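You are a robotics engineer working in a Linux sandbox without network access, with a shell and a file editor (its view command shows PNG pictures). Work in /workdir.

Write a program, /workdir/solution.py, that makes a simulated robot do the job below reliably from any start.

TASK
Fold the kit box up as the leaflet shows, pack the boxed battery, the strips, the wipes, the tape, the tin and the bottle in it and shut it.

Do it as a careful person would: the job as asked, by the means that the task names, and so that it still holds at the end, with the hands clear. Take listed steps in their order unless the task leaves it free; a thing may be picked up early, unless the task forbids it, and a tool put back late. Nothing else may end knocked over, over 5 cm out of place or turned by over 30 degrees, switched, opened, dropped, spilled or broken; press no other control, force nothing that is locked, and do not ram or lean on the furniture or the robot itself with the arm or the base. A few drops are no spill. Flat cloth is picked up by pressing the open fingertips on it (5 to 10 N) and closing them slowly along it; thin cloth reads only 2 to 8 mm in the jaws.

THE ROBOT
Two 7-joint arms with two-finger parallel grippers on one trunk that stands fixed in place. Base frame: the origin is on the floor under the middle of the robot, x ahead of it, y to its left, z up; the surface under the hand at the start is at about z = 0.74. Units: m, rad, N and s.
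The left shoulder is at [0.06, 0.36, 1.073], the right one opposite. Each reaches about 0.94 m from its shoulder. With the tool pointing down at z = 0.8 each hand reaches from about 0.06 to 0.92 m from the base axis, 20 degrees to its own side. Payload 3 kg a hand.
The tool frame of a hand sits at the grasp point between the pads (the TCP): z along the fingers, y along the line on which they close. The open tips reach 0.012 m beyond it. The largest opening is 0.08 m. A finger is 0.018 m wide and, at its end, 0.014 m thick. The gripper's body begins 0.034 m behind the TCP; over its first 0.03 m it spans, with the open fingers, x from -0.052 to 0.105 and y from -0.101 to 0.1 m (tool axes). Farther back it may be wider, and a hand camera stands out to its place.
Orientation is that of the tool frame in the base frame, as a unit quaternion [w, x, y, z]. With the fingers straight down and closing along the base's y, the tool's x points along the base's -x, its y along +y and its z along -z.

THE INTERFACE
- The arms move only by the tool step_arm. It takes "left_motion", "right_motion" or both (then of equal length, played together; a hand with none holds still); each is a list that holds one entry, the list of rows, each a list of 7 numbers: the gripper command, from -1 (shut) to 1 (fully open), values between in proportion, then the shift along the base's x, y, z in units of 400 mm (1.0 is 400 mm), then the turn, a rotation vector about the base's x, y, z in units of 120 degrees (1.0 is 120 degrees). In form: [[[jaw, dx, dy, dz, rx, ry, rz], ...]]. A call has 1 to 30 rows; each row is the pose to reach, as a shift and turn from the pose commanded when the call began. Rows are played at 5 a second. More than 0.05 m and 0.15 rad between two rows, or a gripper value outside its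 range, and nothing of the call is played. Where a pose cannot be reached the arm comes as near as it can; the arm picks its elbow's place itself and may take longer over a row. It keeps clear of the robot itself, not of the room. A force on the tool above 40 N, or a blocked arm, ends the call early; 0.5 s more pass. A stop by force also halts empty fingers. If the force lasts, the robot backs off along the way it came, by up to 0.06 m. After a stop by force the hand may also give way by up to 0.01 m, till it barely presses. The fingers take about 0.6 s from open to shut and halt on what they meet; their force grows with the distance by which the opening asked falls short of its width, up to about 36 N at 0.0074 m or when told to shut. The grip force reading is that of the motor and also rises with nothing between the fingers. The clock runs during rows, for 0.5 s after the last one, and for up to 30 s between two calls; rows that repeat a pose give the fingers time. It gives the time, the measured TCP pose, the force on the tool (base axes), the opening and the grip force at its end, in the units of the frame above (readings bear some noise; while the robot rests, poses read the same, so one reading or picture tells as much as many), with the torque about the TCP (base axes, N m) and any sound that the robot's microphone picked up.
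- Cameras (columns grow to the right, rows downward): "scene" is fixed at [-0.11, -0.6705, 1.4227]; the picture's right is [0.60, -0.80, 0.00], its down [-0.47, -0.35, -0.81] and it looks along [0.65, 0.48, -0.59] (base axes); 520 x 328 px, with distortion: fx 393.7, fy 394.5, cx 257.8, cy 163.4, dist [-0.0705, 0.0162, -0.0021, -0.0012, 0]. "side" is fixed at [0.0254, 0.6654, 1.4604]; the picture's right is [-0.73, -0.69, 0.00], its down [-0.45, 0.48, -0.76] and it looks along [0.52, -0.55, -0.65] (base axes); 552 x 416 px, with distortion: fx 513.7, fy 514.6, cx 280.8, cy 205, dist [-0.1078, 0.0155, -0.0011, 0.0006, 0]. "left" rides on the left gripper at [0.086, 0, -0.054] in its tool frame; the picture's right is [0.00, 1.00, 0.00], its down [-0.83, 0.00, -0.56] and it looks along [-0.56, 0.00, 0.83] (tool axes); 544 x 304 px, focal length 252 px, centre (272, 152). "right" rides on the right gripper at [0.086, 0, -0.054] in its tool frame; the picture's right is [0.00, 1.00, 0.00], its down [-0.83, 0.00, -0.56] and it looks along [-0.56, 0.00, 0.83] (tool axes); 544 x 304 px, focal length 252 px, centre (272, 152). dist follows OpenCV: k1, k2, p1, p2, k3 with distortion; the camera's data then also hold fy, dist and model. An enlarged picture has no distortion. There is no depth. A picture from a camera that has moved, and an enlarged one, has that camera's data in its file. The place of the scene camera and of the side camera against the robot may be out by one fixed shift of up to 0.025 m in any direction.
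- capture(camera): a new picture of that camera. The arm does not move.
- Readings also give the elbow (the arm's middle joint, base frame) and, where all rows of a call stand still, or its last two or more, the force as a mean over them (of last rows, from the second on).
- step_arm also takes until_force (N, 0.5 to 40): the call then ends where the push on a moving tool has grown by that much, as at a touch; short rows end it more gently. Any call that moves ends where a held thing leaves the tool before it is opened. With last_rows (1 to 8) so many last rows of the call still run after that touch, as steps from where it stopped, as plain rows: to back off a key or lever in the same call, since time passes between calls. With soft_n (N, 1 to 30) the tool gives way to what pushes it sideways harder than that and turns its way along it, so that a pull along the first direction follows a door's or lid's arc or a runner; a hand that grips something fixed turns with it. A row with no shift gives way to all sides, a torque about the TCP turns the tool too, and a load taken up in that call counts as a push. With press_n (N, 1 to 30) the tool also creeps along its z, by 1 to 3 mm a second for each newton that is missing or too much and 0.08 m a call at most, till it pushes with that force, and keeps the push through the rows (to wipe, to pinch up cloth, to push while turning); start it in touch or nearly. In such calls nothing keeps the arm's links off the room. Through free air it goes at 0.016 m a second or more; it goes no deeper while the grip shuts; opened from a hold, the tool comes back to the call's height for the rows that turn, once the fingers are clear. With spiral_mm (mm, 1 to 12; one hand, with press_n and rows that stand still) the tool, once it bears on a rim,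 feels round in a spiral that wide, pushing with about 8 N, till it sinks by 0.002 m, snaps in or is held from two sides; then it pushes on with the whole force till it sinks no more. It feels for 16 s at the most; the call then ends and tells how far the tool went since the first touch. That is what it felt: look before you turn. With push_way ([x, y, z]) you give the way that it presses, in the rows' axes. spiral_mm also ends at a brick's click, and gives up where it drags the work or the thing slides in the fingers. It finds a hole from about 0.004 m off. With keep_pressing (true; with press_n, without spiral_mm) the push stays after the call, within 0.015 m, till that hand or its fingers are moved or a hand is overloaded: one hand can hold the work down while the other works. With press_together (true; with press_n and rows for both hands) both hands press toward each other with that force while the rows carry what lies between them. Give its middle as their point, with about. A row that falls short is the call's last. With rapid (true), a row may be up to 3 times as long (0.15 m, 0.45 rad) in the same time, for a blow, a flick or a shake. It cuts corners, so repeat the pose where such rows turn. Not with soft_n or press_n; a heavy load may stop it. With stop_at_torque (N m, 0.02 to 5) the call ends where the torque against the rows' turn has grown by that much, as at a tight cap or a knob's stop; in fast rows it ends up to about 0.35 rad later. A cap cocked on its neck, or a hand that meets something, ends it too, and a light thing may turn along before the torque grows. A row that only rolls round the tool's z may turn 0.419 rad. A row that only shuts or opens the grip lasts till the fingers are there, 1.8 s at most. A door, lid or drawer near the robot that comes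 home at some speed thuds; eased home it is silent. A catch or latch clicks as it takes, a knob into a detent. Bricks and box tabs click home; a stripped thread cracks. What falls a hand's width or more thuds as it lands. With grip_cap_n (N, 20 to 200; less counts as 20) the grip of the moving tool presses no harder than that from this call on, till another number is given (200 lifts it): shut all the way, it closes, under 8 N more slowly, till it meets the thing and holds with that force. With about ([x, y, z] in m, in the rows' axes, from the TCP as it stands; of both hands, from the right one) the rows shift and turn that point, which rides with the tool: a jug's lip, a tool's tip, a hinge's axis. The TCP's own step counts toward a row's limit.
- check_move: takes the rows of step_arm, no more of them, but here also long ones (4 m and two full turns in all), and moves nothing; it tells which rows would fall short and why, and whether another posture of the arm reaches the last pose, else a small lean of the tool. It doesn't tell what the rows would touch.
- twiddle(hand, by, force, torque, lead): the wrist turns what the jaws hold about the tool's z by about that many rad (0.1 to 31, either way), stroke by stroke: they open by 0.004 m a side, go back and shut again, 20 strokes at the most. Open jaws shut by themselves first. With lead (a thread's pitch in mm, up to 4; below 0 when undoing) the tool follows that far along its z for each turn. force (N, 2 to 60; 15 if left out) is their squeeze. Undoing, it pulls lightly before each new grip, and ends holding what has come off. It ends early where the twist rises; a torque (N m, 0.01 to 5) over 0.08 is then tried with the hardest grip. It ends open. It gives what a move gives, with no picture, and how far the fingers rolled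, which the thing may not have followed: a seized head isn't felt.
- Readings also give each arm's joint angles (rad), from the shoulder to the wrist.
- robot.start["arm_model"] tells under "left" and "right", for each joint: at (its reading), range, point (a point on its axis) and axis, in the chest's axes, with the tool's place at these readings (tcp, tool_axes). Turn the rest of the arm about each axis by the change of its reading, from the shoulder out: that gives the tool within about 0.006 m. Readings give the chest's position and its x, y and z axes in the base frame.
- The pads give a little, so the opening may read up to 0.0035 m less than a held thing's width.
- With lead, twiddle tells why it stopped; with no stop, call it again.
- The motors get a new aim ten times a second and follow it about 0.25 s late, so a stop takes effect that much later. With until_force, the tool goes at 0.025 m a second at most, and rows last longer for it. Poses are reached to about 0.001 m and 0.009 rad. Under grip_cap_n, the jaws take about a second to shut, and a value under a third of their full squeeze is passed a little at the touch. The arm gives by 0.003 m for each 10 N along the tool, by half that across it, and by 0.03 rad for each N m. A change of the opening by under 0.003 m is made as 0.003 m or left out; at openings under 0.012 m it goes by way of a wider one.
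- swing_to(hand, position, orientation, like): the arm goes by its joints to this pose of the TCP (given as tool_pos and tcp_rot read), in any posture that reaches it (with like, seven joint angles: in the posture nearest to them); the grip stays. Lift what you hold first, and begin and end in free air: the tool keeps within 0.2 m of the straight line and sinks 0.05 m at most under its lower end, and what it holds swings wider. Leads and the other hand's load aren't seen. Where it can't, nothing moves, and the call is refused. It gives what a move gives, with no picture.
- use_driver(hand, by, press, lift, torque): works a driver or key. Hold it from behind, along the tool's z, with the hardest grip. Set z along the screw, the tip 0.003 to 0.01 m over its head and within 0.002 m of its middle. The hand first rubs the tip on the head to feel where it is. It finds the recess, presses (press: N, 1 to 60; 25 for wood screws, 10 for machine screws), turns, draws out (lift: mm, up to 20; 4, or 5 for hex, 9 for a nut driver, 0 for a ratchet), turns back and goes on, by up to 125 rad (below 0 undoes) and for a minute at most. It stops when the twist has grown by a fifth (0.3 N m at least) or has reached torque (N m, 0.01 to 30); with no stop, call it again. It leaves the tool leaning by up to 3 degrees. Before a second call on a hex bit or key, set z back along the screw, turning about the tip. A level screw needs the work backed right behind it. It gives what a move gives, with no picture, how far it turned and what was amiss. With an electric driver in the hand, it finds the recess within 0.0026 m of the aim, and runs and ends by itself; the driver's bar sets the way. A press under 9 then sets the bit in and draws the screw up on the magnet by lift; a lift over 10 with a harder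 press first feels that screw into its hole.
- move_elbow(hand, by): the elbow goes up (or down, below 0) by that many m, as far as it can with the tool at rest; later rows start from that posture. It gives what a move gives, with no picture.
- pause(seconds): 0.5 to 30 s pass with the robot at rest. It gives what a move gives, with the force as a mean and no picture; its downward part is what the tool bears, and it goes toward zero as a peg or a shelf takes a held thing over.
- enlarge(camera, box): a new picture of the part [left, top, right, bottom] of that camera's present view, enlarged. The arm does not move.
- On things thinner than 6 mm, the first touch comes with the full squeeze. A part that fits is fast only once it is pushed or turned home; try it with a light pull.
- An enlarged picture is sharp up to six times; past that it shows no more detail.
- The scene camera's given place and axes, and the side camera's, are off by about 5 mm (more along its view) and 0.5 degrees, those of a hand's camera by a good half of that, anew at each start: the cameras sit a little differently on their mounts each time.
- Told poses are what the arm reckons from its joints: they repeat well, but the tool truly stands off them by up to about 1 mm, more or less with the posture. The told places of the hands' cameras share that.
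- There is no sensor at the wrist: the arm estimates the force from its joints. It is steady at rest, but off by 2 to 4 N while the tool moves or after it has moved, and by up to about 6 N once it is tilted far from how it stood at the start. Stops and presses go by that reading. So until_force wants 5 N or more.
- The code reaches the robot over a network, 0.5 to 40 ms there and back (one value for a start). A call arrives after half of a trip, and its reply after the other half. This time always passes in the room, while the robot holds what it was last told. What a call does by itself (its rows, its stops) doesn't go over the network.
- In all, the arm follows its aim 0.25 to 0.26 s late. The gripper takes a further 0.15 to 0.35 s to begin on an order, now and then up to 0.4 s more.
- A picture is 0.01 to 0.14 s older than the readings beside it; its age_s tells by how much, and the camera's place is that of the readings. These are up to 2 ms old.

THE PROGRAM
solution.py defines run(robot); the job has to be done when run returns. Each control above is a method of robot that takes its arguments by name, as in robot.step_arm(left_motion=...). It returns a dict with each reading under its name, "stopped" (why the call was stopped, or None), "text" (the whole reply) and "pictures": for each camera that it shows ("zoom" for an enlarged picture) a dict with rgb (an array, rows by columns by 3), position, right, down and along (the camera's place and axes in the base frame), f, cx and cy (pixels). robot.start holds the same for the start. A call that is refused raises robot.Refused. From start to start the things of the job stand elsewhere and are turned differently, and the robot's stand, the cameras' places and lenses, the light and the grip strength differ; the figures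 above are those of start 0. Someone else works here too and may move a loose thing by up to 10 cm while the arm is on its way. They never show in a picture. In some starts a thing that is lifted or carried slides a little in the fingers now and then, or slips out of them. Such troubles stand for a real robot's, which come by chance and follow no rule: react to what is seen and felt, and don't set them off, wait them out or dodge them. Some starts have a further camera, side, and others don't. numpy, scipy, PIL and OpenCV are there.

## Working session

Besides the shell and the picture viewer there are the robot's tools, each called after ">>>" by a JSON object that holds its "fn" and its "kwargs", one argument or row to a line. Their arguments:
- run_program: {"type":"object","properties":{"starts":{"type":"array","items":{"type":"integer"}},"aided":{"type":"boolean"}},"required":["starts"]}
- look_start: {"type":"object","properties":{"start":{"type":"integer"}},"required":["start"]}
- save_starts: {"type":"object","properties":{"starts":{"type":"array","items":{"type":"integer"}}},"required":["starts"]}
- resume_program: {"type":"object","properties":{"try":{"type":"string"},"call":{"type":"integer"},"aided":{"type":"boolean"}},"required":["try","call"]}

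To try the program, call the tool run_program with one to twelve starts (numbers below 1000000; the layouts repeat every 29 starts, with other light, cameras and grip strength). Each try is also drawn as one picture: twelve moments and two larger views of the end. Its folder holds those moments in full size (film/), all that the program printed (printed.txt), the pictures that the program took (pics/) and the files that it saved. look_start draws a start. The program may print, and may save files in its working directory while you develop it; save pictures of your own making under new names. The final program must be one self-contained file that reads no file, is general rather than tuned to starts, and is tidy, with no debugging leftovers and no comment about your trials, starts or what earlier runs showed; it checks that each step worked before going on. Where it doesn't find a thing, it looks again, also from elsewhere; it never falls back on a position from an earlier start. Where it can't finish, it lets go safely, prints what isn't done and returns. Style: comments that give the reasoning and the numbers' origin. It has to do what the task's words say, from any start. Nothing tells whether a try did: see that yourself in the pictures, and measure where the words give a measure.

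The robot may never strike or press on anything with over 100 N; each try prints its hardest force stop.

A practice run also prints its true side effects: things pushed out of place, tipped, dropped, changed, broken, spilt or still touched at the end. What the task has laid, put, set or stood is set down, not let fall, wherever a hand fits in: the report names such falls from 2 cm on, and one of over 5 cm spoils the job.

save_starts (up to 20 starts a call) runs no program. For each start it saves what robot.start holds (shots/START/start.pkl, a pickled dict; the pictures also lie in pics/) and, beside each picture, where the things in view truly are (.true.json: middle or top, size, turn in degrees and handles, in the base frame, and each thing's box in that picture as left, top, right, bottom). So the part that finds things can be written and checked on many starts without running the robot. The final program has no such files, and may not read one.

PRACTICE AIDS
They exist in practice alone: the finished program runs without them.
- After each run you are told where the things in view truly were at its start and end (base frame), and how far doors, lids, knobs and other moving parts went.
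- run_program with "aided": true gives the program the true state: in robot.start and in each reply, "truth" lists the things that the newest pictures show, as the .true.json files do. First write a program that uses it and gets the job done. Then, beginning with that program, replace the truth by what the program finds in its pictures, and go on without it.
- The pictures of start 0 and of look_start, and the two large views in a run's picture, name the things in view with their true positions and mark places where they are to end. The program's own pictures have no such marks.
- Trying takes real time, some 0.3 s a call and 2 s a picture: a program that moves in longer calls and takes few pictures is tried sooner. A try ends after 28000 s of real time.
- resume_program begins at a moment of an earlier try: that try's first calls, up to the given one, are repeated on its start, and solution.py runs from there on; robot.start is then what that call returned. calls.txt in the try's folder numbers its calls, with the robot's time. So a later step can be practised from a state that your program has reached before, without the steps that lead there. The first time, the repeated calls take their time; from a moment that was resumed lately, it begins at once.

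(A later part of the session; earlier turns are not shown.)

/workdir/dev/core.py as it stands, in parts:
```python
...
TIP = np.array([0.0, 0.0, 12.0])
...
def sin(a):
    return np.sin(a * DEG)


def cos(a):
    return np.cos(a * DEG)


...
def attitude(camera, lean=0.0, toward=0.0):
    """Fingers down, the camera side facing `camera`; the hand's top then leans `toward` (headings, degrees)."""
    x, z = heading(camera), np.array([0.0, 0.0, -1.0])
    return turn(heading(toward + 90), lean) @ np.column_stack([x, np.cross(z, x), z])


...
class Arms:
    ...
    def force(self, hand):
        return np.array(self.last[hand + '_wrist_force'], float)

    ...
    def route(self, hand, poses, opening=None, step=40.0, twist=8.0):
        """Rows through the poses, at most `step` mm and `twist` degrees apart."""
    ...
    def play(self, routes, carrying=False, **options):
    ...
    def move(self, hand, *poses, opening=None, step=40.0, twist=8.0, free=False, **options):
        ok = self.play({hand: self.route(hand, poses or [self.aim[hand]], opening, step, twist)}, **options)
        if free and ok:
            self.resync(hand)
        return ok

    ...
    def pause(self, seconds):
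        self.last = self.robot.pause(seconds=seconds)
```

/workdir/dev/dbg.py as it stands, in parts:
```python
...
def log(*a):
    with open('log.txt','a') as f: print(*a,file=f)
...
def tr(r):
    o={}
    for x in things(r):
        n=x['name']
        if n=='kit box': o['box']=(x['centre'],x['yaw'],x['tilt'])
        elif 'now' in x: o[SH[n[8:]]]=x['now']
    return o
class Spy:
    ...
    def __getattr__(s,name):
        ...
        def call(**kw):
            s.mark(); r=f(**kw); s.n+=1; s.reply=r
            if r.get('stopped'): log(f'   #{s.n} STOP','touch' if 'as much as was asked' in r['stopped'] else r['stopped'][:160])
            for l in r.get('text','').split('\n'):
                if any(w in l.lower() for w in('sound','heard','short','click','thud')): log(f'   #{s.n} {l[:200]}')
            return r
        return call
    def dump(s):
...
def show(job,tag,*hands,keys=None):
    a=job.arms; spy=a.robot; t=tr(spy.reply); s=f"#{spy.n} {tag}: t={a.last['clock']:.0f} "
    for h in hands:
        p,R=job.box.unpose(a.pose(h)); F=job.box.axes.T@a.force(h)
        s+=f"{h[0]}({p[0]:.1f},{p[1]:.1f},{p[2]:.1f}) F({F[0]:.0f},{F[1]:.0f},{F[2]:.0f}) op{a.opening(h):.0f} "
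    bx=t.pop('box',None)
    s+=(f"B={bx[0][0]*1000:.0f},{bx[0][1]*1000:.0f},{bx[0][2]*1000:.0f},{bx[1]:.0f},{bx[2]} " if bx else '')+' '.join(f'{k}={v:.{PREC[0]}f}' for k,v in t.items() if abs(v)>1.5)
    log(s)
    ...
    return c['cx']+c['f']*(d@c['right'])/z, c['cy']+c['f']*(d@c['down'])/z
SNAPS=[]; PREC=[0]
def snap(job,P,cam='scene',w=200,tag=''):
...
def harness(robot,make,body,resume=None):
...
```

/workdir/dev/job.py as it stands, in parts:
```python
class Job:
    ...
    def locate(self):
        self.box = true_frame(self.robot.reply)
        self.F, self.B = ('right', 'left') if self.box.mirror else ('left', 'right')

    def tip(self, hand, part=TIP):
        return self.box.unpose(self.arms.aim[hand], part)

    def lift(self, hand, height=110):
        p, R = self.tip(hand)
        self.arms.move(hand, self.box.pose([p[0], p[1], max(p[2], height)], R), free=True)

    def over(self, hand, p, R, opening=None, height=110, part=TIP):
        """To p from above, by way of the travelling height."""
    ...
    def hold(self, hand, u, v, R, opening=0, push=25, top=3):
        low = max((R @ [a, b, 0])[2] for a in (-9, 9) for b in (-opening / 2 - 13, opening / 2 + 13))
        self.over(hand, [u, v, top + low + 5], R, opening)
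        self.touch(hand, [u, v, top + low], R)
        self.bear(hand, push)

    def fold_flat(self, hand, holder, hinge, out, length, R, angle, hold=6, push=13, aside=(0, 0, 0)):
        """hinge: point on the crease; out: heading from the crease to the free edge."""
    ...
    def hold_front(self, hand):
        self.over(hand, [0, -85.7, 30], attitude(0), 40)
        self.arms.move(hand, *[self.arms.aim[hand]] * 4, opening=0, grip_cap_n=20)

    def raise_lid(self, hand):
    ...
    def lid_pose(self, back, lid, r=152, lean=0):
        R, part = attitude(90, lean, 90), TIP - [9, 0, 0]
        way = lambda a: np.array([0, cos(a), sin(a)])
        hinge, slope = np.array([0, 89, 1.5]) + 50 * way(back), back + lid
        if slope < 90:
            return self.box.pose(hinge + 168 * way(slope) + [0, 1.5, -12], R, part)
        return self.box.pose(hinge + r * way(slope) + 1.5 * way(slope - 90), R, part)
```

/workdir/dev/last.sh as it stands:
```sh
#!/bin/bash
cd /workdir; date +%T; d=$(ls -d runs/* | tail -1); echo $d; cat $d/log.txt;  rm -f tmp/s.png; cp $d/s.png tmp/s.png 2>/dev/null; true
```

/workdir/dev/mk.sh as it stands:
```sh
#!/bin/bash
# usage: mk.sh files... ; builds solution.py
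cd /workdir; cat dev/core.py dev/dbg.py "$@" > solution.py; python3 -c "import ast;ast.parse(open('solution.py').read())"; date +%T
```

View /workdir/tmp/s.png

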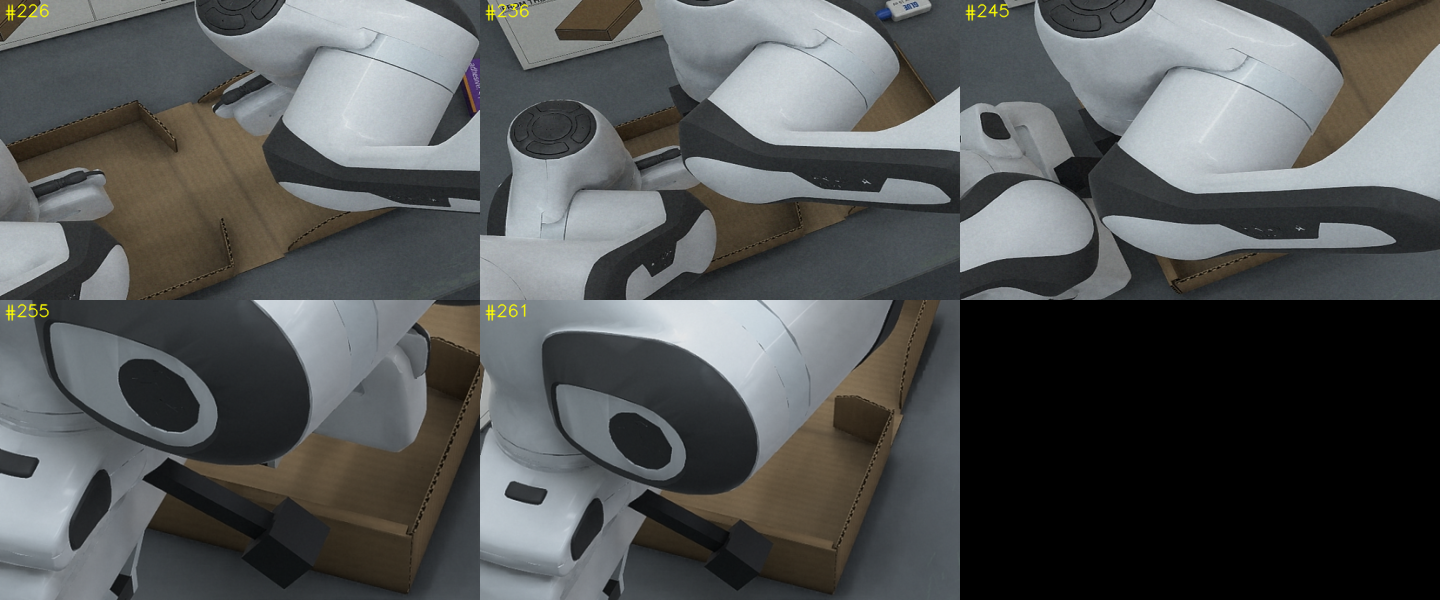

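```bash
cd /workdir
cat > dev/x.py <<'E'
def body(j):
    F,B=j.F,j.B; arms,at=j.arms,j.box.pose
    j.hold(F,-50,195,attitude(-90,5,0),push=25)
    show(j,'held',F,B)
    j.fold_flat(B,F,[102,274],0,41,attitude(90),168,push=15,aside=[0,-55,0])
    j.lift(B)
    j.hold(F,50,195,attitude(-90,5,0),push=25)
    j.over(B,[-130,300,110],attitude(90))
    snap(j,[0,260,20],'side',150); j.locate(); show(j,'held',F,B); at=j.box.pose
    j.fold_flat(B,F,[-102,274],180,41,attitude(90),168,push=15,aside=[0,-55,0])
    j.lift(B)
    j.lift(F)
    j.over(F,[0,-85,110],attitude(0))
    snap(j,[90,115,20],'scene',60); j.locate(); show(j,'wings done',F,B); at=j.box.pose
    j.hold_front(F)
    j.raise_lid(B)
    snap(j,[90,115,20],'scene',60); show(j,'raised',F,B)
    t=tr(j.robot.reply); assert t['back']+t['lid']>13
    j.over(B,[0,335,40],attitude(90),0,height=170)
    for s in (20,30,45,60,75,88):
        assert arms.move(B,j.lid_pose(s-8,8),step=12); show(j,f'slope {s}',B)
    arms.move(B,j.lid_pose(90,12),step=8); show(j,'up',B)
    snap(j,[60,60,80],'scene',150)
    assert tr(j.robot.reply)['back']>70
    arms.move(F,opening=50)
    j.over(F,[0,-93,35],attitude(-90,35,-90),0,part=TIP-[9,0,0])
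    arms.move(F,at([0,-90.5,35],attitude(-90,35,-90),TIP-[9,0,0]),step=2)
    show(j,'stop',F,B)
    for l in (25,40,50,60):
        assert arms.move(B,j.lid_pose(89,l),step=10); show(j,f'lid {l}',B,F)
    p,R=j.tip(F); arms.move(F,at(p+[0,-60,40],R),at([150,-330,130],attitude(0)))
    snap(j,[0,0,60],'scene',200)
    for l in (66,72,76,80,84,87,90,91):
        ok=arms.move(B,j.lid_pose(88,l+2),step=4); show(j,f'lid {l}',B)
        if not ok or arms.force(B)[2]>15: break
    snap(j,[0,-40,40],'scene',150)
    p,R=j.tip(B)
    for h in (5,15,40,100):
        arms.move(B,at(p+[0,0,h],R),step=10); show(j,f'off {h}',B)
    arms.pause(5)
    snap(j,[0,0,40],'scene',200); show(j,'end')
def run(robot): harness(robot,Job,body,('036_start16',166))
E
dev/mk.sh dev/job.py dev/x.py
```

```text
21:07:46
```

>>> {"fn": "resume_program", "kwargs": {
  "try": "runs/036_start16",
  "call": 166,
  "aided": true
}}

```text
start 16: the program crashed; ended at 332 s after 14 calls; force stops 0; side effects: kitbox lid is still touched; picture: runs/040_start16/film.png
truly, at the start (base frame, m): kit box middle [0.593, 0.012, 0.741], turned 180.0 degrees; boxed battery middle [0.48, 0.324, 0.748], turned 20.0 degrees; kit box inside top [0.593, 0.011, 0.743], turned 180.0 degrees; strips middle [0.586, -0.398, 0.748], turned 163.0 degrees; wipes middle [0.604, 0.345, 0.749], turned -67.0 degrees; tape middle [0.477, -0.376, 0.75], turned -120.0 degrees; tin middle [0.77, 0.323, 0.749], turned 167.0 degrees; bottle middle [0.746, -0.332, 0.749], turned 89.0 degrees; kit box lid flap middle [0.591, -0.315, 0.741], turned to 0.0 degrees (shut 90.0, open 0.0); kit box lid middle [0.592, -0.211, 0.741], turned to 0.0 degrees (shut 90.0, open 0.0); kit box left lid wing middle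 [0.713, -0.215, 0.741], turned to 0.0 degrees (shut 90.0, open 0.0); kit box right lid wing middle [0.47, -0.213, 0.741], turned to 0.0 degrees (shut 90.0, open 0.0); kit box back wall middle [0.592, -0.102, 0.741], turned to -0.0 degrees (shut 90.0, open 0.0); kit box inner wall middle [0.594, 0.183, 0.741], turned to -0.0 degrees (shut 90.0, open 0.0); kit box left back ear middle [0.724, -0.102, 0.741], turned to 0.0 degrees (shut 90.0, open 0.0); kit box right back ear middle [0.461, -0.101, 0.741], turned to 0.0 degrees (shut 90.0, open 0.0)
truly, at the end (base frame, m): kit box middle [0.583, 0.016, 0.742], turned 180.0 degrees; boxed battery middle [0.48, 0.324, 0.748], turned 20.0 degrees; kit box inside top [0.583, 0.014, 0.743], turned 180.0 degrees; wipes middle [0.604, 0.345, 0.749], turned -67.0 degrees; tin middle [0.77, 0.323, 0.749], turned 167.0 degrees; bottle middle [0.746, -0.332, 0.749], turned 89.0 degrees; kit box lid middle [0.583, -0.207, 0.741], turned to 0.1 degrees (shut 90.0, open 0.0); kit box left lid wing middle [0.705, -0.211, 0.742], turned to 0.2 degrees (shut 90.0, open 0.0); kit box back wall middle [0.583, -0.098, 0.741], turned to -0.1 degrees (shut 90.0, open 0.0); kit box left back ear middle [0.662, -0.071, 0.767], turned to 86.7 degrees (shut 90.0, open 0.0); kit box lid flap middle [0.583, -0.288, 0.762], turned to 97.9 degrees (shut 90.0, open 0.0); kit box right lid wing middle [0.462, -0.21, 0.742], turned to 0.2 degrees (shut 90.0, open 0.0); kit box right back ear middle [0.504, -0.071, 0.767], turned to 86.7 degrees (shut 90.0, open 0.0); kit box left side middle [0.69, 0.016, 0.767], turned to 89.0 degrees (shut 90.0, open 0.0); kit box right side middle [0.477, 0.016, 0.767], turned to 89.0 degrees (shut 90.0, open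 0.0); kit box inner wall middle [0.584, 0.098, 0.767], turned to 92.3 degrees (shut 90.0, open 0.0)
truly, parts that move: kit box lid flap turns from 90 (shut) to 0 (open) degrees: 0 at the start, 0 to 97.9 on the way, 97.9 at the end; kit box lid turns from 90 (shut) to 0 (open) degrees: 0 at the start, 0 to 0.1 on the way, 0.1 at the end; kit box left lid wing turns from 90 (shut) to 0 (open) degrees: 0 at the start, 0 to 0.2 on the way, 0.2 at the end; kit box right lid wing turns from 90 (shut) to 0 (open) degrees: 0 at the start, 0 to 0.2 on the way, 0.2 at the end; kit box back wall turns from 90 (shut) to 0 (open) degrees: -0 at the start, -0.1 to -0 on the way, -0.1 at the end; kit box inner wall turns from 90 (shut) to 0 (open) degrees: -0 at the start, -0 to 92.3 on the way, 92.3 at the end; kit box left back ear turns from 90 (shut) to 0 (open) degrees: 0 at the start, 0 to 86.8 on the way, 86.7 at the end; kit box right back ear turns from 90 (shut) to 0 (open) degrees: 0 at the start, 0 to 86.7 on the way, 86.7 at the end
Traceback (most recent call last):
  File "solution.py", line 490, in run
    def run(robot): harness(robot,Job,body,('036_start16',166))
                    ~~~~~~~^^^^^^^^^^^^^^^^^^^^^^^^^^^^^^^^^^^^
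  File "solution.py", line 224, in harness
    try: body(job)
         ~~~~^^^^^
  File "solution.py", line 453, in body
    j.fold_flat(B,F,[102,274],0,41,attitude(90),168,push=15,aside=[0,-55,0])
    ~~~~~~~~~~~^^^^^^^^^^^^^^^^^^^^^^^^^^^^^^^^^^^^^^^^^^^^^^^^^^^^^^^^^^^^^
  File "solution.py", line 298, in fold_flat
    assert abs(shift) < 8
           ^^^^^^^^^^^^^^
AssertionError
```

```bash
cd /workdir && dev/last.sh | grep -v -E "down:|met:|again:|shift|top [0-9]|touch| 60:" | cut -c1-200
```

```text
21:09:22
runs/040_start16
#170 held: t=322 l(-50.4,195.4,3.3) F(10,-10,24) op0 r(130.2,300.2,109.7) F(-2,1,-1) op0 B=583,16,742,180,0 LBe=87 flap=98 RBe=87 Ls=89 Rs=89
   #171 right hand out of reach, approached as far as the arm can: row 3 (row 3: the arm would meet the other arm; short by 0.017 m and 0.0 rad)
   #172 right hand out of reach, approached as far as the arm can: row 1 (row 1: the arm would meet the other arm; short by 0.027 m and 0.0 rad)
   #173 right hand out of reach, approached as far as the arm can: row 3 (row 3: the arm would meet the other arm; short by 0.004 m and 0.0 rad)
   #174 right hand out of reach, approached as far as the arm can: row 2 (row 2: the arm would meet the other arm; short by 0.003 m and 0.0 rad)
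   #175 right hand out of reach, approached as far as the arm can: row 2 (row 2: the arm would meet the other arm; short by 0.003 m and 0.0 rad)
   #179 right hand out of reach, approached as far as the arm can: row 2 (row 2: the arm would meet the robot's body; short by 0.0 m and 0.0 rad)
#179 preload: t=331 r(138.1,263.1,106.3) F(-2,1,-1) op0 l(-50.7,195.8,3.2) F(9,-8,25) op0 B=583,16,742,180,0 LBe=87 flap=98 RBe=87 Ls=89 Rs=89
   #180 right hand out of reach, approached as far as the arm can: row 1 (row 1: the arm would meet the robot's body; short by 0.001 m and 0.0 rad)
#180 lifted: t=332 r(136.7,263.0,105.9) F(-1,1,-1) op0 B=583,16,742,180,0 LBe=87 flap=98 RBe=87 Ls=89 Rs=89
```

View /workdir/tmp/s.png

```text
The path /workdir/tmp/s.png does not exist. Please provide a valid path.
```

```bash
cd /workdir && sed -i 's/j.hold(F,-50,195,attitude(-90,5,0),push=25)/j.hold(F,-50,222,attitude(-90,22,-90),push=25)/; s/j.hold(F,50,195,attitude(-90,5,0),push=25)/j.hold(F,50,222,attitude(-90,22,-90),push=25)/; s/aside=\[0,-55,0\]/aside=[0,-24,0]/' dev/x.py && python3 - <<'E'
s=open('/workdir/dev/dbg.py').read()
s=s.replace("""log(f'   #{s.n} {l[:200]}')
""","""log(f'   #{s.n} {l[:200]}')
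                if 'out of reach' in l and STRICT[0] and name!='check_move': raise AssertionError(l)
""")
s=s.replace("SNAPS=[];","SNAPS=[]; STRICT=[1];")
open('/workdir/dev/dbg.py','w').write(s)
E
dev/mk.sh dev/job.py dev/x.py
```

```text
21:10:00
```

>>> {"fn": "resume_program", "kwargs": {
  "try": "runs/036_start16",
  "call": 166,
  "aided": true
}}

```text
start 16: the program crashed; ended at 430 s after 57 calls; force stops 0; side effects: kitbox front is still touched; kitbox inner is still touched; picture: runs/041_start16/film.png
truly, at the start (base frame, m): kit box middle [0.593, 0.012, 0.741], turned 180.0 degrees; boxed battery middle [0.48, 0.324, 0.748], turned 20.0 degrees; kit box inside top [0.593, 0.011, 0.743], turned 180.0 degrees; strips middle [0.586, -0.398, 0.748], turned 163.0 degrees; wipes middle [0.604, 0.345, 0.749], turned -67.0 degrees; tape middle [0.477, -0.376, 0.75], turned -120.0 degrees; tin middle [0.77, 0.323, 0.749], turned 167.0 degrees; bottle middle [0.746, -0.332, 0.749], turned 89.0 degrees; kit box lid flap middle [0.591, -0.315, 0.741], turned to 0.0 degrees (shut 90.0, open 0.0); kit box lid middle [0.592, -0.211, 0.741], turned to 0.0 degrees (shut 90.0, open 0.0); kit box left lid wing middle [0.713, -0.215, 0.741], turned to 0.0 degrees (shut 90.0, open 0.0); kit box right lid wing middle [0.47, -0.213, 0.741], turned to 0.0 degrees (shut 90.0, open 0.0); kit box back wall middle [0.592, -0.102, 0.741], turned to -0.0 degrees (shut 90.0, open 0.0); kit box inner wall middle [0.594, 0.183, 0.741], turned to -0.0 degrees (shut 90.0, open 0.0); kit box left back ear middle [0.724, -0.102, 0.741], turned to 0.0 degrees (shut 90.0, open 0.0); kit box right back ear middle [0.461, -0.101, 0.741], turned to 0.0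 degrees (shut 90.0, open 0.0)
truly, at the end (base frame, m): kit box middle [0.587, 0.016, 0.742], turned -180.0 degrees; boxed battery middle [0.48, 0.324, 0.748], turned 20.0 degrees; kit box inside top [0.587, 0.015, 0.743], turned -180.0 degrees; strips middle [0.586, -0.398, 0.748], turned 163.0 degrees; wipes middle [0.604, 0.345, 0.749], turned -67.0 degrees; tin middle [0.77, 0.323, 0.749], turned 167.0 degrees; bottle middle [0.746, -0.332, 0.749], turned 89.0 degrees; kit box wall top middle [0.587, 0.102, 0.792], turned to 85.7 degrees (shut 90.0, open 0.0); kit box inner wall middle [0.587, 0.099, 0.768], turned to 94.8 degrees (shut 90.0, open 0.0); kit box front wall middle [0.587, 0.106, 0.767], turned to 89.5 degrees (shut 90.0, open 0.0); kit box lid flap middle [0.589, -0.289, 0.773], turned to 93.4 degrees (shut 90.0, open 0.0); kit box right side middle [0.48, 0.016, 0.767], turned to 89.0 degrees (shut 90.0, open 0.0); kit box left side middle [0.694, 0.017, 0.767], turned to 89.0 degrees (shut 90.0, open 0.0); kit box lid middle [0.588, -0.207, 0.749], turned to -2.8 degrees (shut 90.0, open 0.0); kit box right lid wing middle [0.489, -0.21, 0.769], turned to 97.7 degrees (shut 90.0, open 0.0); kit box left lid wing middle [0.689, -0.209, 0.769], turned to 95.3 degrees (shut 90.0, open 0.0)
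truly, parts that move: kit box lid flap turns from 90 (shut) to 0 (open) degrees: 0 at the start, 0 to 97.9 on the way, 93.4 at the end; kit box lid turns from 90 (shut) to 0 (open) degrees: 0 at the start, -2.8 to 14.4 on the way, -2.8 at the end; kit box left lid wing turns from 90 (shut) to 0 (open) degrees: 0 at the start, 0 to 161.9 on the way, 95.3 at the end; kit box right lid wing turns from 90 (shut) to 0 (open) degrees: 0 at the start, 0 to 165.7 on the way, 97.7 at the end; kit box back wall turns from 90 (shut) to 0 (open) degrees: -0 at the start, -0.1 to -0 on the way, -0.1 at the end; kit box inner wall turns from 90 (shut) to 0 (open) degrees: -0 at the start, -0 to 94.8 on the way, 94.8 at the end; kit box left back ear turns from 90 (shut) to 0 (open) degrees: 0 at the start, 0 to 86.9 on the way, 86.8 at the end; kit box right back ear turns from 90 (shut) to 0 (open) degrees: 0 at the start, 0 to 86.7 on the way, 86.6 at the end
Traceback (most recent call last):
  File "solution.py", line 491, in run
    def run(robot): harness(robot,Job,body,('036_start16',166))
                    ~~~~~~~^^^^^^^^^^^^^^^^^^^^^^^^^^^^^^^^^^^^
  File "solution.py", line 225, in harness
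    try: body(job)
         ~~~~^^^^^
  File "solution.py", line 467, in body
    t=tr(j.robot.reply); assert t['back']+t['lid']>13
                                ~^^^^^^^^
KeyError: 'back'
```

```bash
cd /workdir && dev/last.sh | grep -v -E "down:|met:|again:|shift|top [0-9]|touch| 60:" | cut -c1-200
```

```text
21:14:49
runs/041_start16
#170 held: t=321 l(-49.8,222.7,6.4) F(10,-9,25) op0 r(130.3,300.3,109.9) F(-1,1,-1) op0 B=583,16,742,180,0 flap=98 LBe=87 RBe=87 Ls=89 Rs=89
#177 preload: t=331 r(154.0,251.2,0.6) F(13,3,4) op0 l(-52.6,223.1,6.2) F(3,-4,24) op0 B=586,16,742,180,0 flap=98 LBe=87 RBe=87 Ls=89 Rs=89
#178 lifted: t=336 r(145.6,252.2,21.4) F(14,3,3) op0 B=587,16,742,-180,0 Rwing=30 flap=98 LBe=87 RBe=87 Ls=89 Rs=89
#182 folded: t=345 r(81.8,273.9,10.2) F(-0,-0,4) op0 B=587,16,742,-180,0 Rwing=165 flap=98 LBe=87 RBe=87 Ls=89 Rs=89
#184 released: t=354 r(129.6,274.4,29.3) F(-4,0,-1) op0 B=587,16,742,-180,0 Rwing=98 flap=98 LBe=87 RBe=87 Ls=89 Rs=89
#192 held: t=363 l(53.7,222.4,6.0) F(9,-9,26) op0 r(-125.3,300.2,110.0) F(-2,-2,-0) op0 B=587,16,742,-180,0 Rwing=98 flap=98 RBe=87 LBe=87 Rs=89
#199 preload: t=373 r(-157.2,250.1,0.3) F(-14,-0,0) op0 l(53.5,222.7,6.0) F(9,-9,26) op0 B=587,16,742,-180,0 Rwing=98 flap=98 RBe=87 LBe=87 Rs=89
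#200 lifted: t=378 r(-151.3,250.7,21.6) F(-13,1,-1) op0 B=587,16,742,-180,0 Lwing=30 Rwing=98 flap=98 RBe=87 LBe=87 Rs=89
#204 folded: t=387 r(-88.6,273.7,12.4) F(-0,-0,6) op0 B=587,15,742,-180,0 Rwing=98 Lwing=161 flap=98 RBe=87 LBe=87 Rs=89
#206 released: t=396 r(-136.0,274.0,29.6) F(-2,1,-2) op0 B=587,15,742,-180,0 Rwing=98 Lwing=95 flap=98 RBe=87 LBe=87 Rs=89
#211 wings done: t=403 l(-0.3,-87.3,110.1) F(0,1,-0) op0 r(-136.2,273.5,109.3) F(-2,1,-0) op0 B=587,15,742,-180,0 top=87 inner=92 front=89 Lwing=95 Rs=89 Ls=89 flap=98 RBe=87
#217 pinched: t=418 r(-0.8,304.2,21.3) F(-3,0,-0) op3 B=587,16,742,-180,0 top=86 flap=94 inner=94 front=90 Rwing=98 Lwing=95 Rs=89 Ls=89
#218 raised: t=421 r(0.0,244.1,152.4) F(-1,1,-1) op3 B=587,16,743,-180,1 top=86 flap=92 inner=94 front=90 lid=14 Rwing=98 Lwing=95 Rs=89 Ls=89
#220 eased: t=427 r(-0.1,282.6,97.5) F(-2,-0,-0) op3 B=587,16,742,-180,0 top=86 flap=93 inner=95 front=90 lid=5 Rwing=98 Lwing=95 Rs=89 Ls=89
#221 open: t=429 r(-0.0,282.7,97.0) F(-1,-1,-0) op50 B=587,16,742,-180,0 top=86 inner=95 front=90 flap=93 lid=-3 Rs=89 Rwing=98 Lwing=95 Ls=89
#222 clear: t=430 r(-0.5,263.2,138.6) F(-0,-1,-1) op50 B=587,16,742,-180,0 top=86 inner=95 front=90 flap=93 Rs=89 Ls=89 lid=-3 Rwing=98 Lwing=95
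#223 raised: t=430 l(0.6,-87.4,30.1) F(-1,0,1) op9 r(-0.5,263.2,138.6) F(-0,-1,-1) op50 B=587,16,742,-180,0 top=86 inner=95 front=90 flap=93 Rs=89 Ls=89 lid=-3 Rwing=98 Lwing=95
```

View /workdir/tmp/s.png

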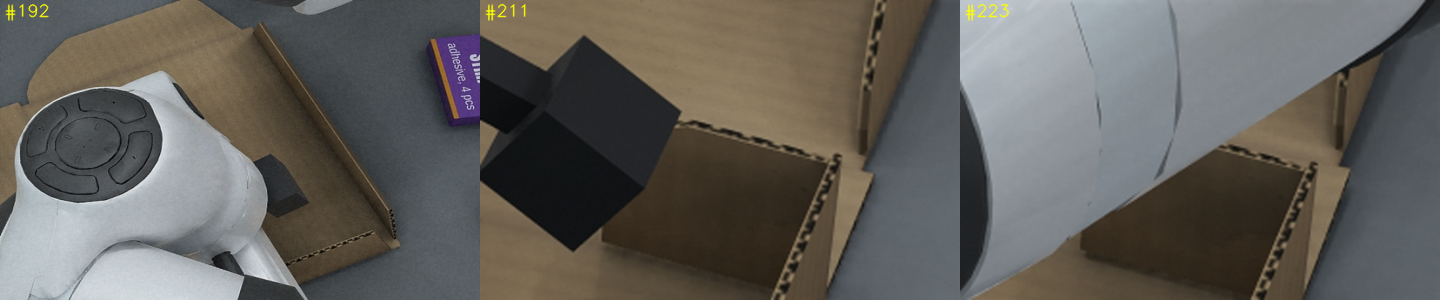

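```bash
cd /workdir && cat > dev/x.py <<'E'
def body(j):
    F,B=j.F,j.B; arms,at=j.arms,j.box.pose
    R,part=attitude(90),TIP-[9,0,0]
    j.over(B,[0,316,4],R,0,part=part)
    arms.move(B,at([0,309,4],R,part),step=3)
    way=j.box.way([0,-1,0])
    arms.play({B: arms.route(B,[arms.aim[B]]*5)},press_n=7,push_way=way); show(j,'engaged',B,F)
    p=j.tip(B,part)[0]
    arms.play({B: arms.route(B,[at(p+[0,-218*(cos(3)-cos(a)),218*(sin(a)-sin(3))],R,part) for a in [4,5,6,8]+list(range(10,33,2))])},press_n=7,push_way=way); show(j,'lifted',B,F)
    for s in (40,50,60,75,88):
        assert arms.move(B,j.lid_pose(s-10,10),step=12); show(j,f'slope {s}',B)
    arms.move(B,j.lid_pose(90,12),step=8); show(j,'up',B)
    snap(j,[0,100,80],'side',200); show(j,'up',B)
    assert tr(j.robot.reply).get('back',90)>70
    arms.move(F,opening=50)
    j.over(F,[0,-93,35],attitude(-90,35,-90),0,part=TIP-[9,0,0])
    arms.move(F,at([0,-90.5,35],attitude(-90,35,-90),TIP-[9,0,0]),step=2)
    show(j,'stop',F,B)
    for l in (25,40,50,60):
        assert arms.move(B,j.lid_pose(89,l),step=10); show(j,f'lid {l}',B,F)
    p,R=j.tip(F); arms.move(F,at(p+[0,-60,40],R),at([150,-330,130],attitude(0)))
    snap(j,[0,0,60],'scene',200)
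    for l in (66,72,76,80,84,87,90,91):
        ok=arms.move(B,j.lid_pose(88,l+2),step=4); show(j,f'lid {l}',B)
        if not ok or arms.force(B)[2]>15: break
    snap(j,[0,-40,40],'scene',150)
    p,R=j.tip(B)
    for h in (5,15,40,100):
        arms.move(B,at(p+[0,0,h],R),step=10); show(j,f'off {h}',B)
    arms.pause(5)
    snap(j,[0,0,40],'scene',200); show(j,'end')
def run(robot): harness(robot,Job,body,('041_start16',223))
E
dev/mk.sh dev/job.py dev/x.py
```

```text
21:15:33
```

>>> {"fn": "resume_program", "kwargs": {
  "try": "runs/041_start16",
  "call": 223,
  "aided": true
}}

```text
start 16: the program ran to its end; ended at 483 s after 37 calls; force stops 2, the hardest at 42 N; side effects: kitbox lid is still touched; picture: runs/042_start16/film.png
truly, at the start (base frame, m): kit box middle [0.593, 0.012, 0.741], turned 180.0 degrees; boxed battery middle [0.48, 0.324, 0.748], turned 20.0 degrees; kit box inside top [0.593, 0.011, 0.743], turned 180.0 degrees; strips middle [0.586, -0.398, 0.748], turned 163.0 degrees; wipes middle [0.604, 0.345, 0.749], turned -67.0 degrees; tape middle [0.477, -0.376, 0.75], turned -120.0 degrees; tin middle [0.77, 0.323, 0.749], turned 167.0 degrees; bottle middle [0.746, -0.332, 0.749], turned 89.0 degrees; kit box lid flap middle [0.591, -0.315, 0.741], turned to 0.0 degrees (shut 90.0, open 0.0); kit box lid middle [0.592, -0.211, 0.741], turned to 0.0 degrees (shut 90.0, open 0.0); kit box left lid wing middle [0.713, -0.215, 0.741], turned to 0.0 degrees (shut 90.0, open 0.0); kit box right lid wing middle [0.47, -0.213, 0.741], turned to 0.0 degrees (shut 90.0, open 0.0); kit box back wall middle [0.592, -0.102, 0.741], turned to -0.0 degrees (shut 90.0, open 0.0); kit box inner wall middle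 [0.594, 0.183, 0.741], turned to -0.0 degrees (shut 90.0, open 0.0); kit box left back ear middle [0.724, -0.102, 0.741], turned to 0.0 degrees (shut 90.0, open 0.0); kit box right back ear middle [0.461, -0.101, 0.741], turned to 0.0 degrees (shut 90.0, open 0.0)
truly, at the end (base frame, m): kit box middle [0.589, 0.091, 0.741], turned -180.0 degrees; boxed battery middle [0.48, 0.324, 0.748], turned 20.0 degrees; strips middle [0.586, -0.398, 0.748], turned 163.0 degrees; wipes middle [0.604, 0.345, 0.749], turned -67.0 degrees; tape middle [0.477, -0.376, 0.75], turned -120.0 degrees; tin middle [0.77, 0.323, 0.749], turned 167.0 degrees; bottle middle [0.746, -0.332, 0.749], turned 89.0 degrees; kit box lid flap middle [0.589, 0.114, 0.899], turned to 97.6 degrees (shut 90.0, open 0.0); kit box lid middle [0.589, 0.045, 0.852], turned to 57.2 degrees (shut 90.0, open 0.0); kit box right lid wing middle [0.49, 0.061, 0.842], turned to 97.5 degrees (shut 90.0, open 0.0); kit box left lid wing middle [0.69, 0.061, 0.842], turned to 95.1 degrees (shut 90.0, open 0.0); kit box back wall middle [0.59, -0.005, 0.766], turned to 74.7 degrees (shut 90.0, open 0.0); kit box wall top middle [0.589, 0.177, 0.792], turned to 83.9 degrees (shut 90.0, open 0.0); kit box left back ear middle [0.668, 0.004, 0.767], turned to 88.5 degrees (shut 90.0, open 0.0); kit box inner wall middle [0.589, 0.173, 0.768], turned to 95.2 degrees (shut 90.0, open 0.0); kit box left side middle [0.696, 0.091, 0.767], turned to 89.3 degrees (shut 90.0, open 0.0)
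truly, parts that move: kit box lid flap turns from 90 (shut) to 0 (open) degrees: 0 at the start, 0 to 137.2 on the way, 97.6 at the end; kit box lid turns from 90 (shut) to 0 (open) degrees: 0 at the start, -2.8 to 90.7 on the way, 57.2 at the end; kit box left lid wing turns from 90 (shut) to 0 (open) degrees: 0 at the start, 0 to 161.9 on the way, 95.1 at the end; kit box right lid wing turns from 90 (shut) to 0 (open) degrees: 0 at the start, 0 to 165.7 on the way, 97.5 at the end; kit box back wall turns from 90 (shut) to 0 (open) degrees: -0 at the start, -0.1 to 90.6 on the way, 74.7 at the end; kit box inner wall turns from 90 (shut) to 0 (open) degrees: -0 at the start, -0 to 95.2 on the way, 95.2 at the end; kit box left back ear turns from 90 (shut) to 0 (open) degrees: 0 at the start, 0 to 90 on the way, 88.5 at the end; kit box right back ear turns from 90 (shut) to 0 (open) degrees: 0 at the start, 0 to 92.3 on the way, 88.5 at the end
```

```bash
cd /workdir && dev/last.sh | cut -c1-200
```

```text
21:22:55
runs/042_start16
#227 engaged: t=437 r(-0.6,313.1,3.8) F(-1,6,-0) op0 l(0.2,-89.0,30.0) F(-1,-4,0) op9 B=588,18,741,-180,0 top=86 inner=95 front=90 flap=101 lid=-2 Rwing=98 Lwing=95 Rs=89 Ls=89
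#228 lifted: t=440 r(-0.5,279.4,108.4) F(-1,1,-1) op0 l(0.4,-87.6,29.9) F(0,-0,-0) op9 B=588,17,741,-180,0 top=86 inner=95 front=90 flap=98 lid=10 Rwing=98 Lwing=95 Rs=89 Ls=89
#229 slope 40: t=441 r(-0.3,271.5,122.2) F(-2,0,-1) op0 B=588,16,742,-180,0 top=86 inner=95 front=90 flap=98 lid=11 Rwing=98 Lwing=95 Rs=89 Ls=89
#230 slope 50: t=442 r(-0.1,245.5,150.2) F(-1,1,-0) op0 B=588,16,742,-180,0 top=86 inner=95 front=90 flap=98 lid=13 Rwing=98 Lwing=95 Rs=89 Ls=89
#231 slope 60: t=444 r(0.1,215.1,173.3) F(-1,-0,-2) op0 B=588,16,742,-180,0 top=86 inner=95 front=90 flap=98 lid=13 Rwing=98 Lwing=95 Rs=89 Ls=89
#232 slope 75: t=445 r(0.1,163.1,197.2) F(-0,1,-0) op0 B=588,16,742,-180,0 top=86 inner=95 front=90 flap=98 lid=13 Rwing=98 Lwing=95 Rs=89 Ls=89
#233 slope 88: t=447 r(-0.1,114.9,206.2) F(-0,1,-2) op0 B=588,16,742,-180,0 top=85 inner=95 front=90 flap=98 lid=12 Rwing=98 Lwing=95 Rs=89 Ls=89
#234 up: t=449 r(-0.2,67.3,200.2) F(-1,1,0) op0 B=588,16,742,-180,0 top=85 inner=95 front=90 flap=98 lid=11 Rwing=98 Lwing=95 Rs=89 Ls=89
#235 up: t=449 r(-0.2,67.3,200.2) F(-1,1,0) op0 B=588,16,742,-180,0 top=85 inner=95 front=90 flap=98 lid=11 Rwing=98 Lwing=95 Rs=89 Ls=89
   #238 STOP stopped in row 3 (left hand): the force on the tool passed its limit at 40 N (the readings are from after the stop); the commanded pose is now the measured one
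   #239 STOP stopped in row 9 (left hand): the force on the tool passed its limit at 42 N (the readings are from after the stop); the commanded pose is now the measured one
#239 stop: t=457 l(-1.6,-100.2,54.5) F(-1,-1,2) op2 r(-0.2,67.6,200.3) F(0,1,1) op0 B=591,21,762,180,14 top=84 lid=6 inner=95 front=89 flap=98 Rwing=98 Lwing=95 Rs=89 back=81
#240 lid 25: t=458 r(0.1,37.8,190.9) F(-1,1,-0) op0 l(-1.3,-100.5,54.6) F(-1,-1,1) op2 B=591,21,762,-180,14 top=84 lid=8 inner=95 front=90 flap=98 Rwing=98 Lwing=95 back=90 Rs=89
#241 lid 40: t=459 r(-0.0,4.5,171.2) F(-2,1,1) op0 l(-1.4,-101.2,55.0) F(-2,-3,1) op2 B=591,22,766,-180,16 top=84 lid=28 inner=95 front=90 flap=98 Rwing=98 Lwing=95 back=90 Rs=89
#242 lid 50: t=460 r(-0.4,-15.4,152.5) F(-1,0,-0) op0 l(-1.4,-101.4,54.9) F(-2,-4,1) op2 B=591,22,768,-180,17 top=84 lid=43 inner=95 front=90 flap=98 Rwing=98 Lwing=95 back=90 Rs=89
#243 lid 60: t=462 r(-0.6,-30.0,134.1) F(-2,4,5) op0 l(-1.5,-102.5,54.5) F(-0,-6,1) op2 B=591,23,770,-180,19 top=84 lid=56 inner=95 front=90 flap=137 Rwing=98 Lwing=95 back=91 RBe=92
#246 lid 66: t=466 r(-0.4,-38.8,115.3) F(-1,1,1) op0 B=589,86,741,-180,0 lid=46 flap=98 Rwing=98 Lwing=95 back=90 RBe=90 LBe=90 top=84 Rs=89
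#247 lid 72: t=468 r(-0.4,-45.0,100.8) F(-2,0,0) op0 B=589,86,741,-180,0 lid=56 flap=98 Rwing=98 back=90 Lwing=95 top=84 RBe=90 LBe=90 inner=95
#248 lid 76: t=469 r(-0.2,-48.0,89.8) F(-1,0,1) op0 B=589,86,741,-180,0 lid=63 flap=98 back=90 Rwing=98 Lwing=95 top=84 RBe=90 LBe=90 inner=95
#249 lid 80: t=470 r(-0.1,-50.3,79.8) F(-2,-0,2) op0 B=590,86,741,-180,0 lid=70 back=90 flap=98 Rwing=98 Lwing=95 top=84 RBe=90 inner=95 LBe=90
#250 lid 84: t=471 r(-0.6,-51.6,69.9) F(-2,-1,1) op0 B=590,86,741,-180,0 lid=78 back=90 flap=98 Rwing=98 Lwing=95 top=84 RBe=90 inner=95 LBe=90
#251 lid 87: t=472 r(-0.4,-52.0,61.2) F(-1,-1,1) op0 B=590,86,741,-180,0 lid=84 back=90 flap=98 Rwing=98 top=84 Lwing=95 inner=95 RBe=90 LBe=90
#252 lid 90: t=473 r(-0.6,-52.7,53.9) F(-1,-1,1) op0 B=590,86,741,-180,0 lid=89 back=90 flap=98 Rwing=98 top=84 inner=95 RBe=90 Lwing=95 LBe=90
#253 lid 91: t=474 r(-0.5,-52.9,51.9) F(-1,-1,2) op0 B=590,86,741,-180,0 lid=91 back=90 flap=98 Rwing=98 top=84 inner=95 RBe=90 Lwing=95 LBe=90
#255 off 5: t=474 r(-0.4,-52.7,55.5) F(-1,-1,-1) op0 B=590,86,741,-180,0 lid=88 back=90 flap=98 Rwing=98 top=84 inner=95 Lwing=95 RBe=90 LBe=90
#256 off 15: t=475 r(-0.7,-52.6,65.8) F(-2,0,1) op0 B=590,86,741,-180,0 lid=81 back=90 flap=98 Rwing=98 top=84 Lwing=95 inner=95 RBe=90 LBe=90
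#257 off 40: t=476 r(-0.1,-52.7,90.1) F(-2,-1,0) op0 B=590,88,741,-180,0 lid=71 flap=98 Rwing=98 back=85 Lwing=95 top=84 RBe=89 inner=95 LBe=89
#258 off 100: t=478 r(-0.5,-52.3,150.2) F(-0,0,-2) op0 B=589,91,741,-180,0 flap=98 lid=57 Rwing=98 Lwing=95 back=75 top=84 RBe=88 LBe=88 inner=95
#260 end: t=483 B=589,91,741,-180,0 flap=98 lid=57 Rwing=98 Lwing=95 back=75 top=84 RBe=88 LBe=88 inner=95
```

View /workdir/tmp/s.png

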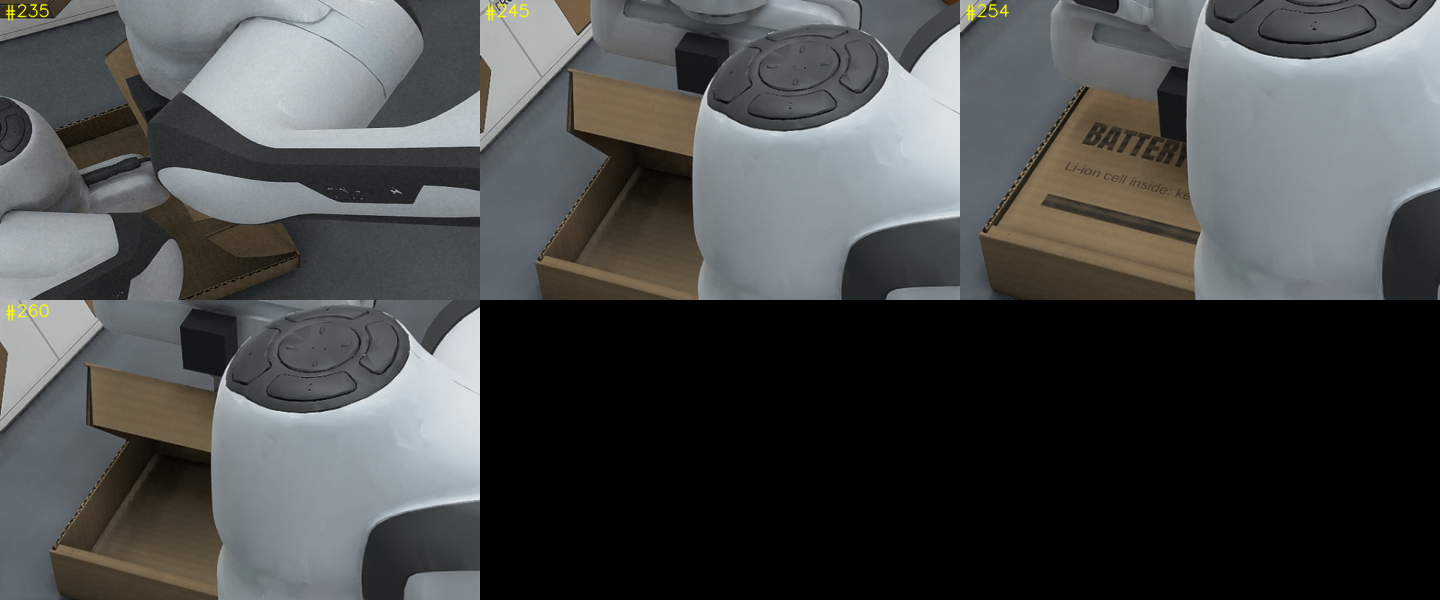

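```bash
cd /workdir
cat > dev/x.py <<'E'
def body(j):
    F,B=j.F,j.B; arms=j.arms; PREC[0]=1
    j.locate(); at=j.box.pose
    R=attitude(90)
    show(j,'start',B)
    p,_=j.tip(B)
    arms.move(B,at([0,p[1],56],R),at([0,-65,60],R),step=15); show(j,'moved',B)
    for h in (54,51,49,47,45,43,41):
        ok=arms.move(B,at([0,-65,h],R),step=1.5); show(j,f'down {h}',B)
        if not ok or arms.force(B)[2]>18: break
    snap(j,[0,0,40],'scene',200)
    arms.play({B:arms.route(B,[arms.aim[B]]*10)},press_n=25); show(j,'pressed',B)
    arms.pause(30); show(j,'30 s',B)
    for h in (52,56,62,75,100,150):
        arms.move(B,at([0,-65,h],R),step=5); show(j,f'off {h}',B)
    snap(j,[0,0,40],'scene',200); show(j,'end')
def run(robot): harness(robot,Job,body,('042_start16',254))
E
dev/mk.sh dev/job.py dev/x.py
```

```text
21:24:19
```

>>> {"fn": "resume_program", "kwargs": {
  "try": "runs/042_start16",
  "call": 254,
  "aided": true
}}

```text
start 16: the program ran to its end; ended at 523 s after 18 calls; force stops 2, the hardest at 42 N; side effects: kitbox lid is still touched; picture: runs/043_start16/film.png
truly, at the start (base frame, m): kit box middle [0.593, 0.012, 0.741], turned 180.0 degrees; boxed battery middle [0.48, 0.324, 0.748], turned 20.0 degrees; kit box inside top [0.593, 0.011, 0.743], turned 180.0 degrees; strips middle [0.586, -0.398, 0.748], turned 163.0 degrees; wipes middle [0.604, 0.345, 0.749], turned -67.0 degrees; tape middle [0.477, -0.376, 0.75], turned -120.0 degrees; tin middle [0.77, 0.323, 0.749], turned 167.0 degrees; bottle middle [0.746, -0.332, 0.749], turned 89.0 degrees; kit box lid flap middle [0.591, -0.315, 0.741], turned to 0.0 degrees (shut 90.0, open 0.0); kit box lid middle [0.592, -0.211, 0.741], turned to 0.0 degrees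 (shut 90.0, open 0.0); kit box left lid wing middle [0.713, -0.215, 0.741], turned to 0.0 degrees (shut 90.0, open 0.0); kit box right lid wing middle [0.47, -0.213, 0.741], turned to 0.0 degrees (shut 90.0, open 0.0); kit box back wall middle [0.592, -0.102, 0.741], turned to -0.0 degrees (shut 90.0, open 0.0); kit box inner wall middle [0.594, 0.183, 0.741], turned to -0.0 degrees (shut 90.0, open 0.0); kit box left back ear middle [0.724, -0.102, 0.741], turned to 0.0 degrees (shut 90.0, open 0.0); kit box right back ear middle [0.461, -0.101, 0.741], turned to 0.0 degrees (shut 90.0, open 0.0)
truly, at the end (base frame, m): kit box middle [0.592, 0.144, 0.742], turned -179.0 degrees; boxed battery middle [0.48, 0.324, 0.748], turned 20.0 degrees; kit box inside top [0.592, 0.142, 0.743], turned -179.0 degrees; strips middle [0.586, -0.398, 0.748], turned 163.0 degrees; wipes middle [0.604, 0.345, 0.749], turned -67.0 degrees; tape middle [0.477, -0.376, 0.75], turned -120.0 degrees; tin middle [0.77, 0.323, 0.749], turned 167.0 degrees; kit box lid flap middle [0.591, 0.19, 0.877], turned to 97.7 degrees (shut 90.0, open 0.0); kit box lid middle [0.592, 0.113, 0.843], turned to 60.1 degrees (shut 90.0, open 0.0); kit box right lid wing middle [0.492, 0.126, 0.83], turned to 97.5 degrees (shut 90.0, open 0.0); kit box left lid wing middle [0.692, 0.13, 0.83], turned to 95.1 degrees (shut 90.0, open 0.0); kit box wall top middle [0.59, 0.23, 0.792], turned to 83.9 degrees (shut 90.0, open 0.0); kit box inner wall middle [0.59, 0.226, 0.768], turned to 95.2 degrees (shut 90.0, open 0.0); kit box front wall middle [0.59, 0.233, 0.767], turned to 89.5 degrees (shut 90.0, open 0.0); kit box back wall middle [0.593, 0.051, 0.767], turned to 81.5 degrees (shut 90.0, open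 0.0); kit box right side middle [0.485, 0.142, 0.767], turned to 89.5 degrees (shut 90.0, open 0.0)
truly, parts that move: kit box lid flap turns from 90 (shut) to 0 (open) degrees: 0 at the start, 0 to 137.2 on the way, 97.7 at the end; kit box lid turns from 90 (shut) to 0 (open) degrees: 0 at the start, -2.8 to 93 on the way, 60.1 at the end; kit box left lid wing turns from 90 (shut) to 0 (open) degrees: 0 at the start, 0 to 95.3 on the way, 95.1 at the end; kit box right lid wing turns from 90 (shut) to 0 (open) degrees: 0 at the start, 0 to 97.7 on the way, 97.5 at the end; kit box back wall turns from 90 (shut) to 0 (open) degrees: -0 at the start, -0 to 90.6 on the way, 81.5 at the end; kit box inner wall turns from 90 (shut) to 0 (open) degrees: -0 at the start, -0 to 95.2 on the way, 95.2 at the end; kit box left back ear turns from 90 (shut) to 0 (open) degrees: 0 at the start, 0 to 90 on the way, 90 at the end; kit box right back ear turns from 90 (shut) to 0 (open) degrees: 0 at the start, 0 to 92.3 on the way, 90 at the end
```

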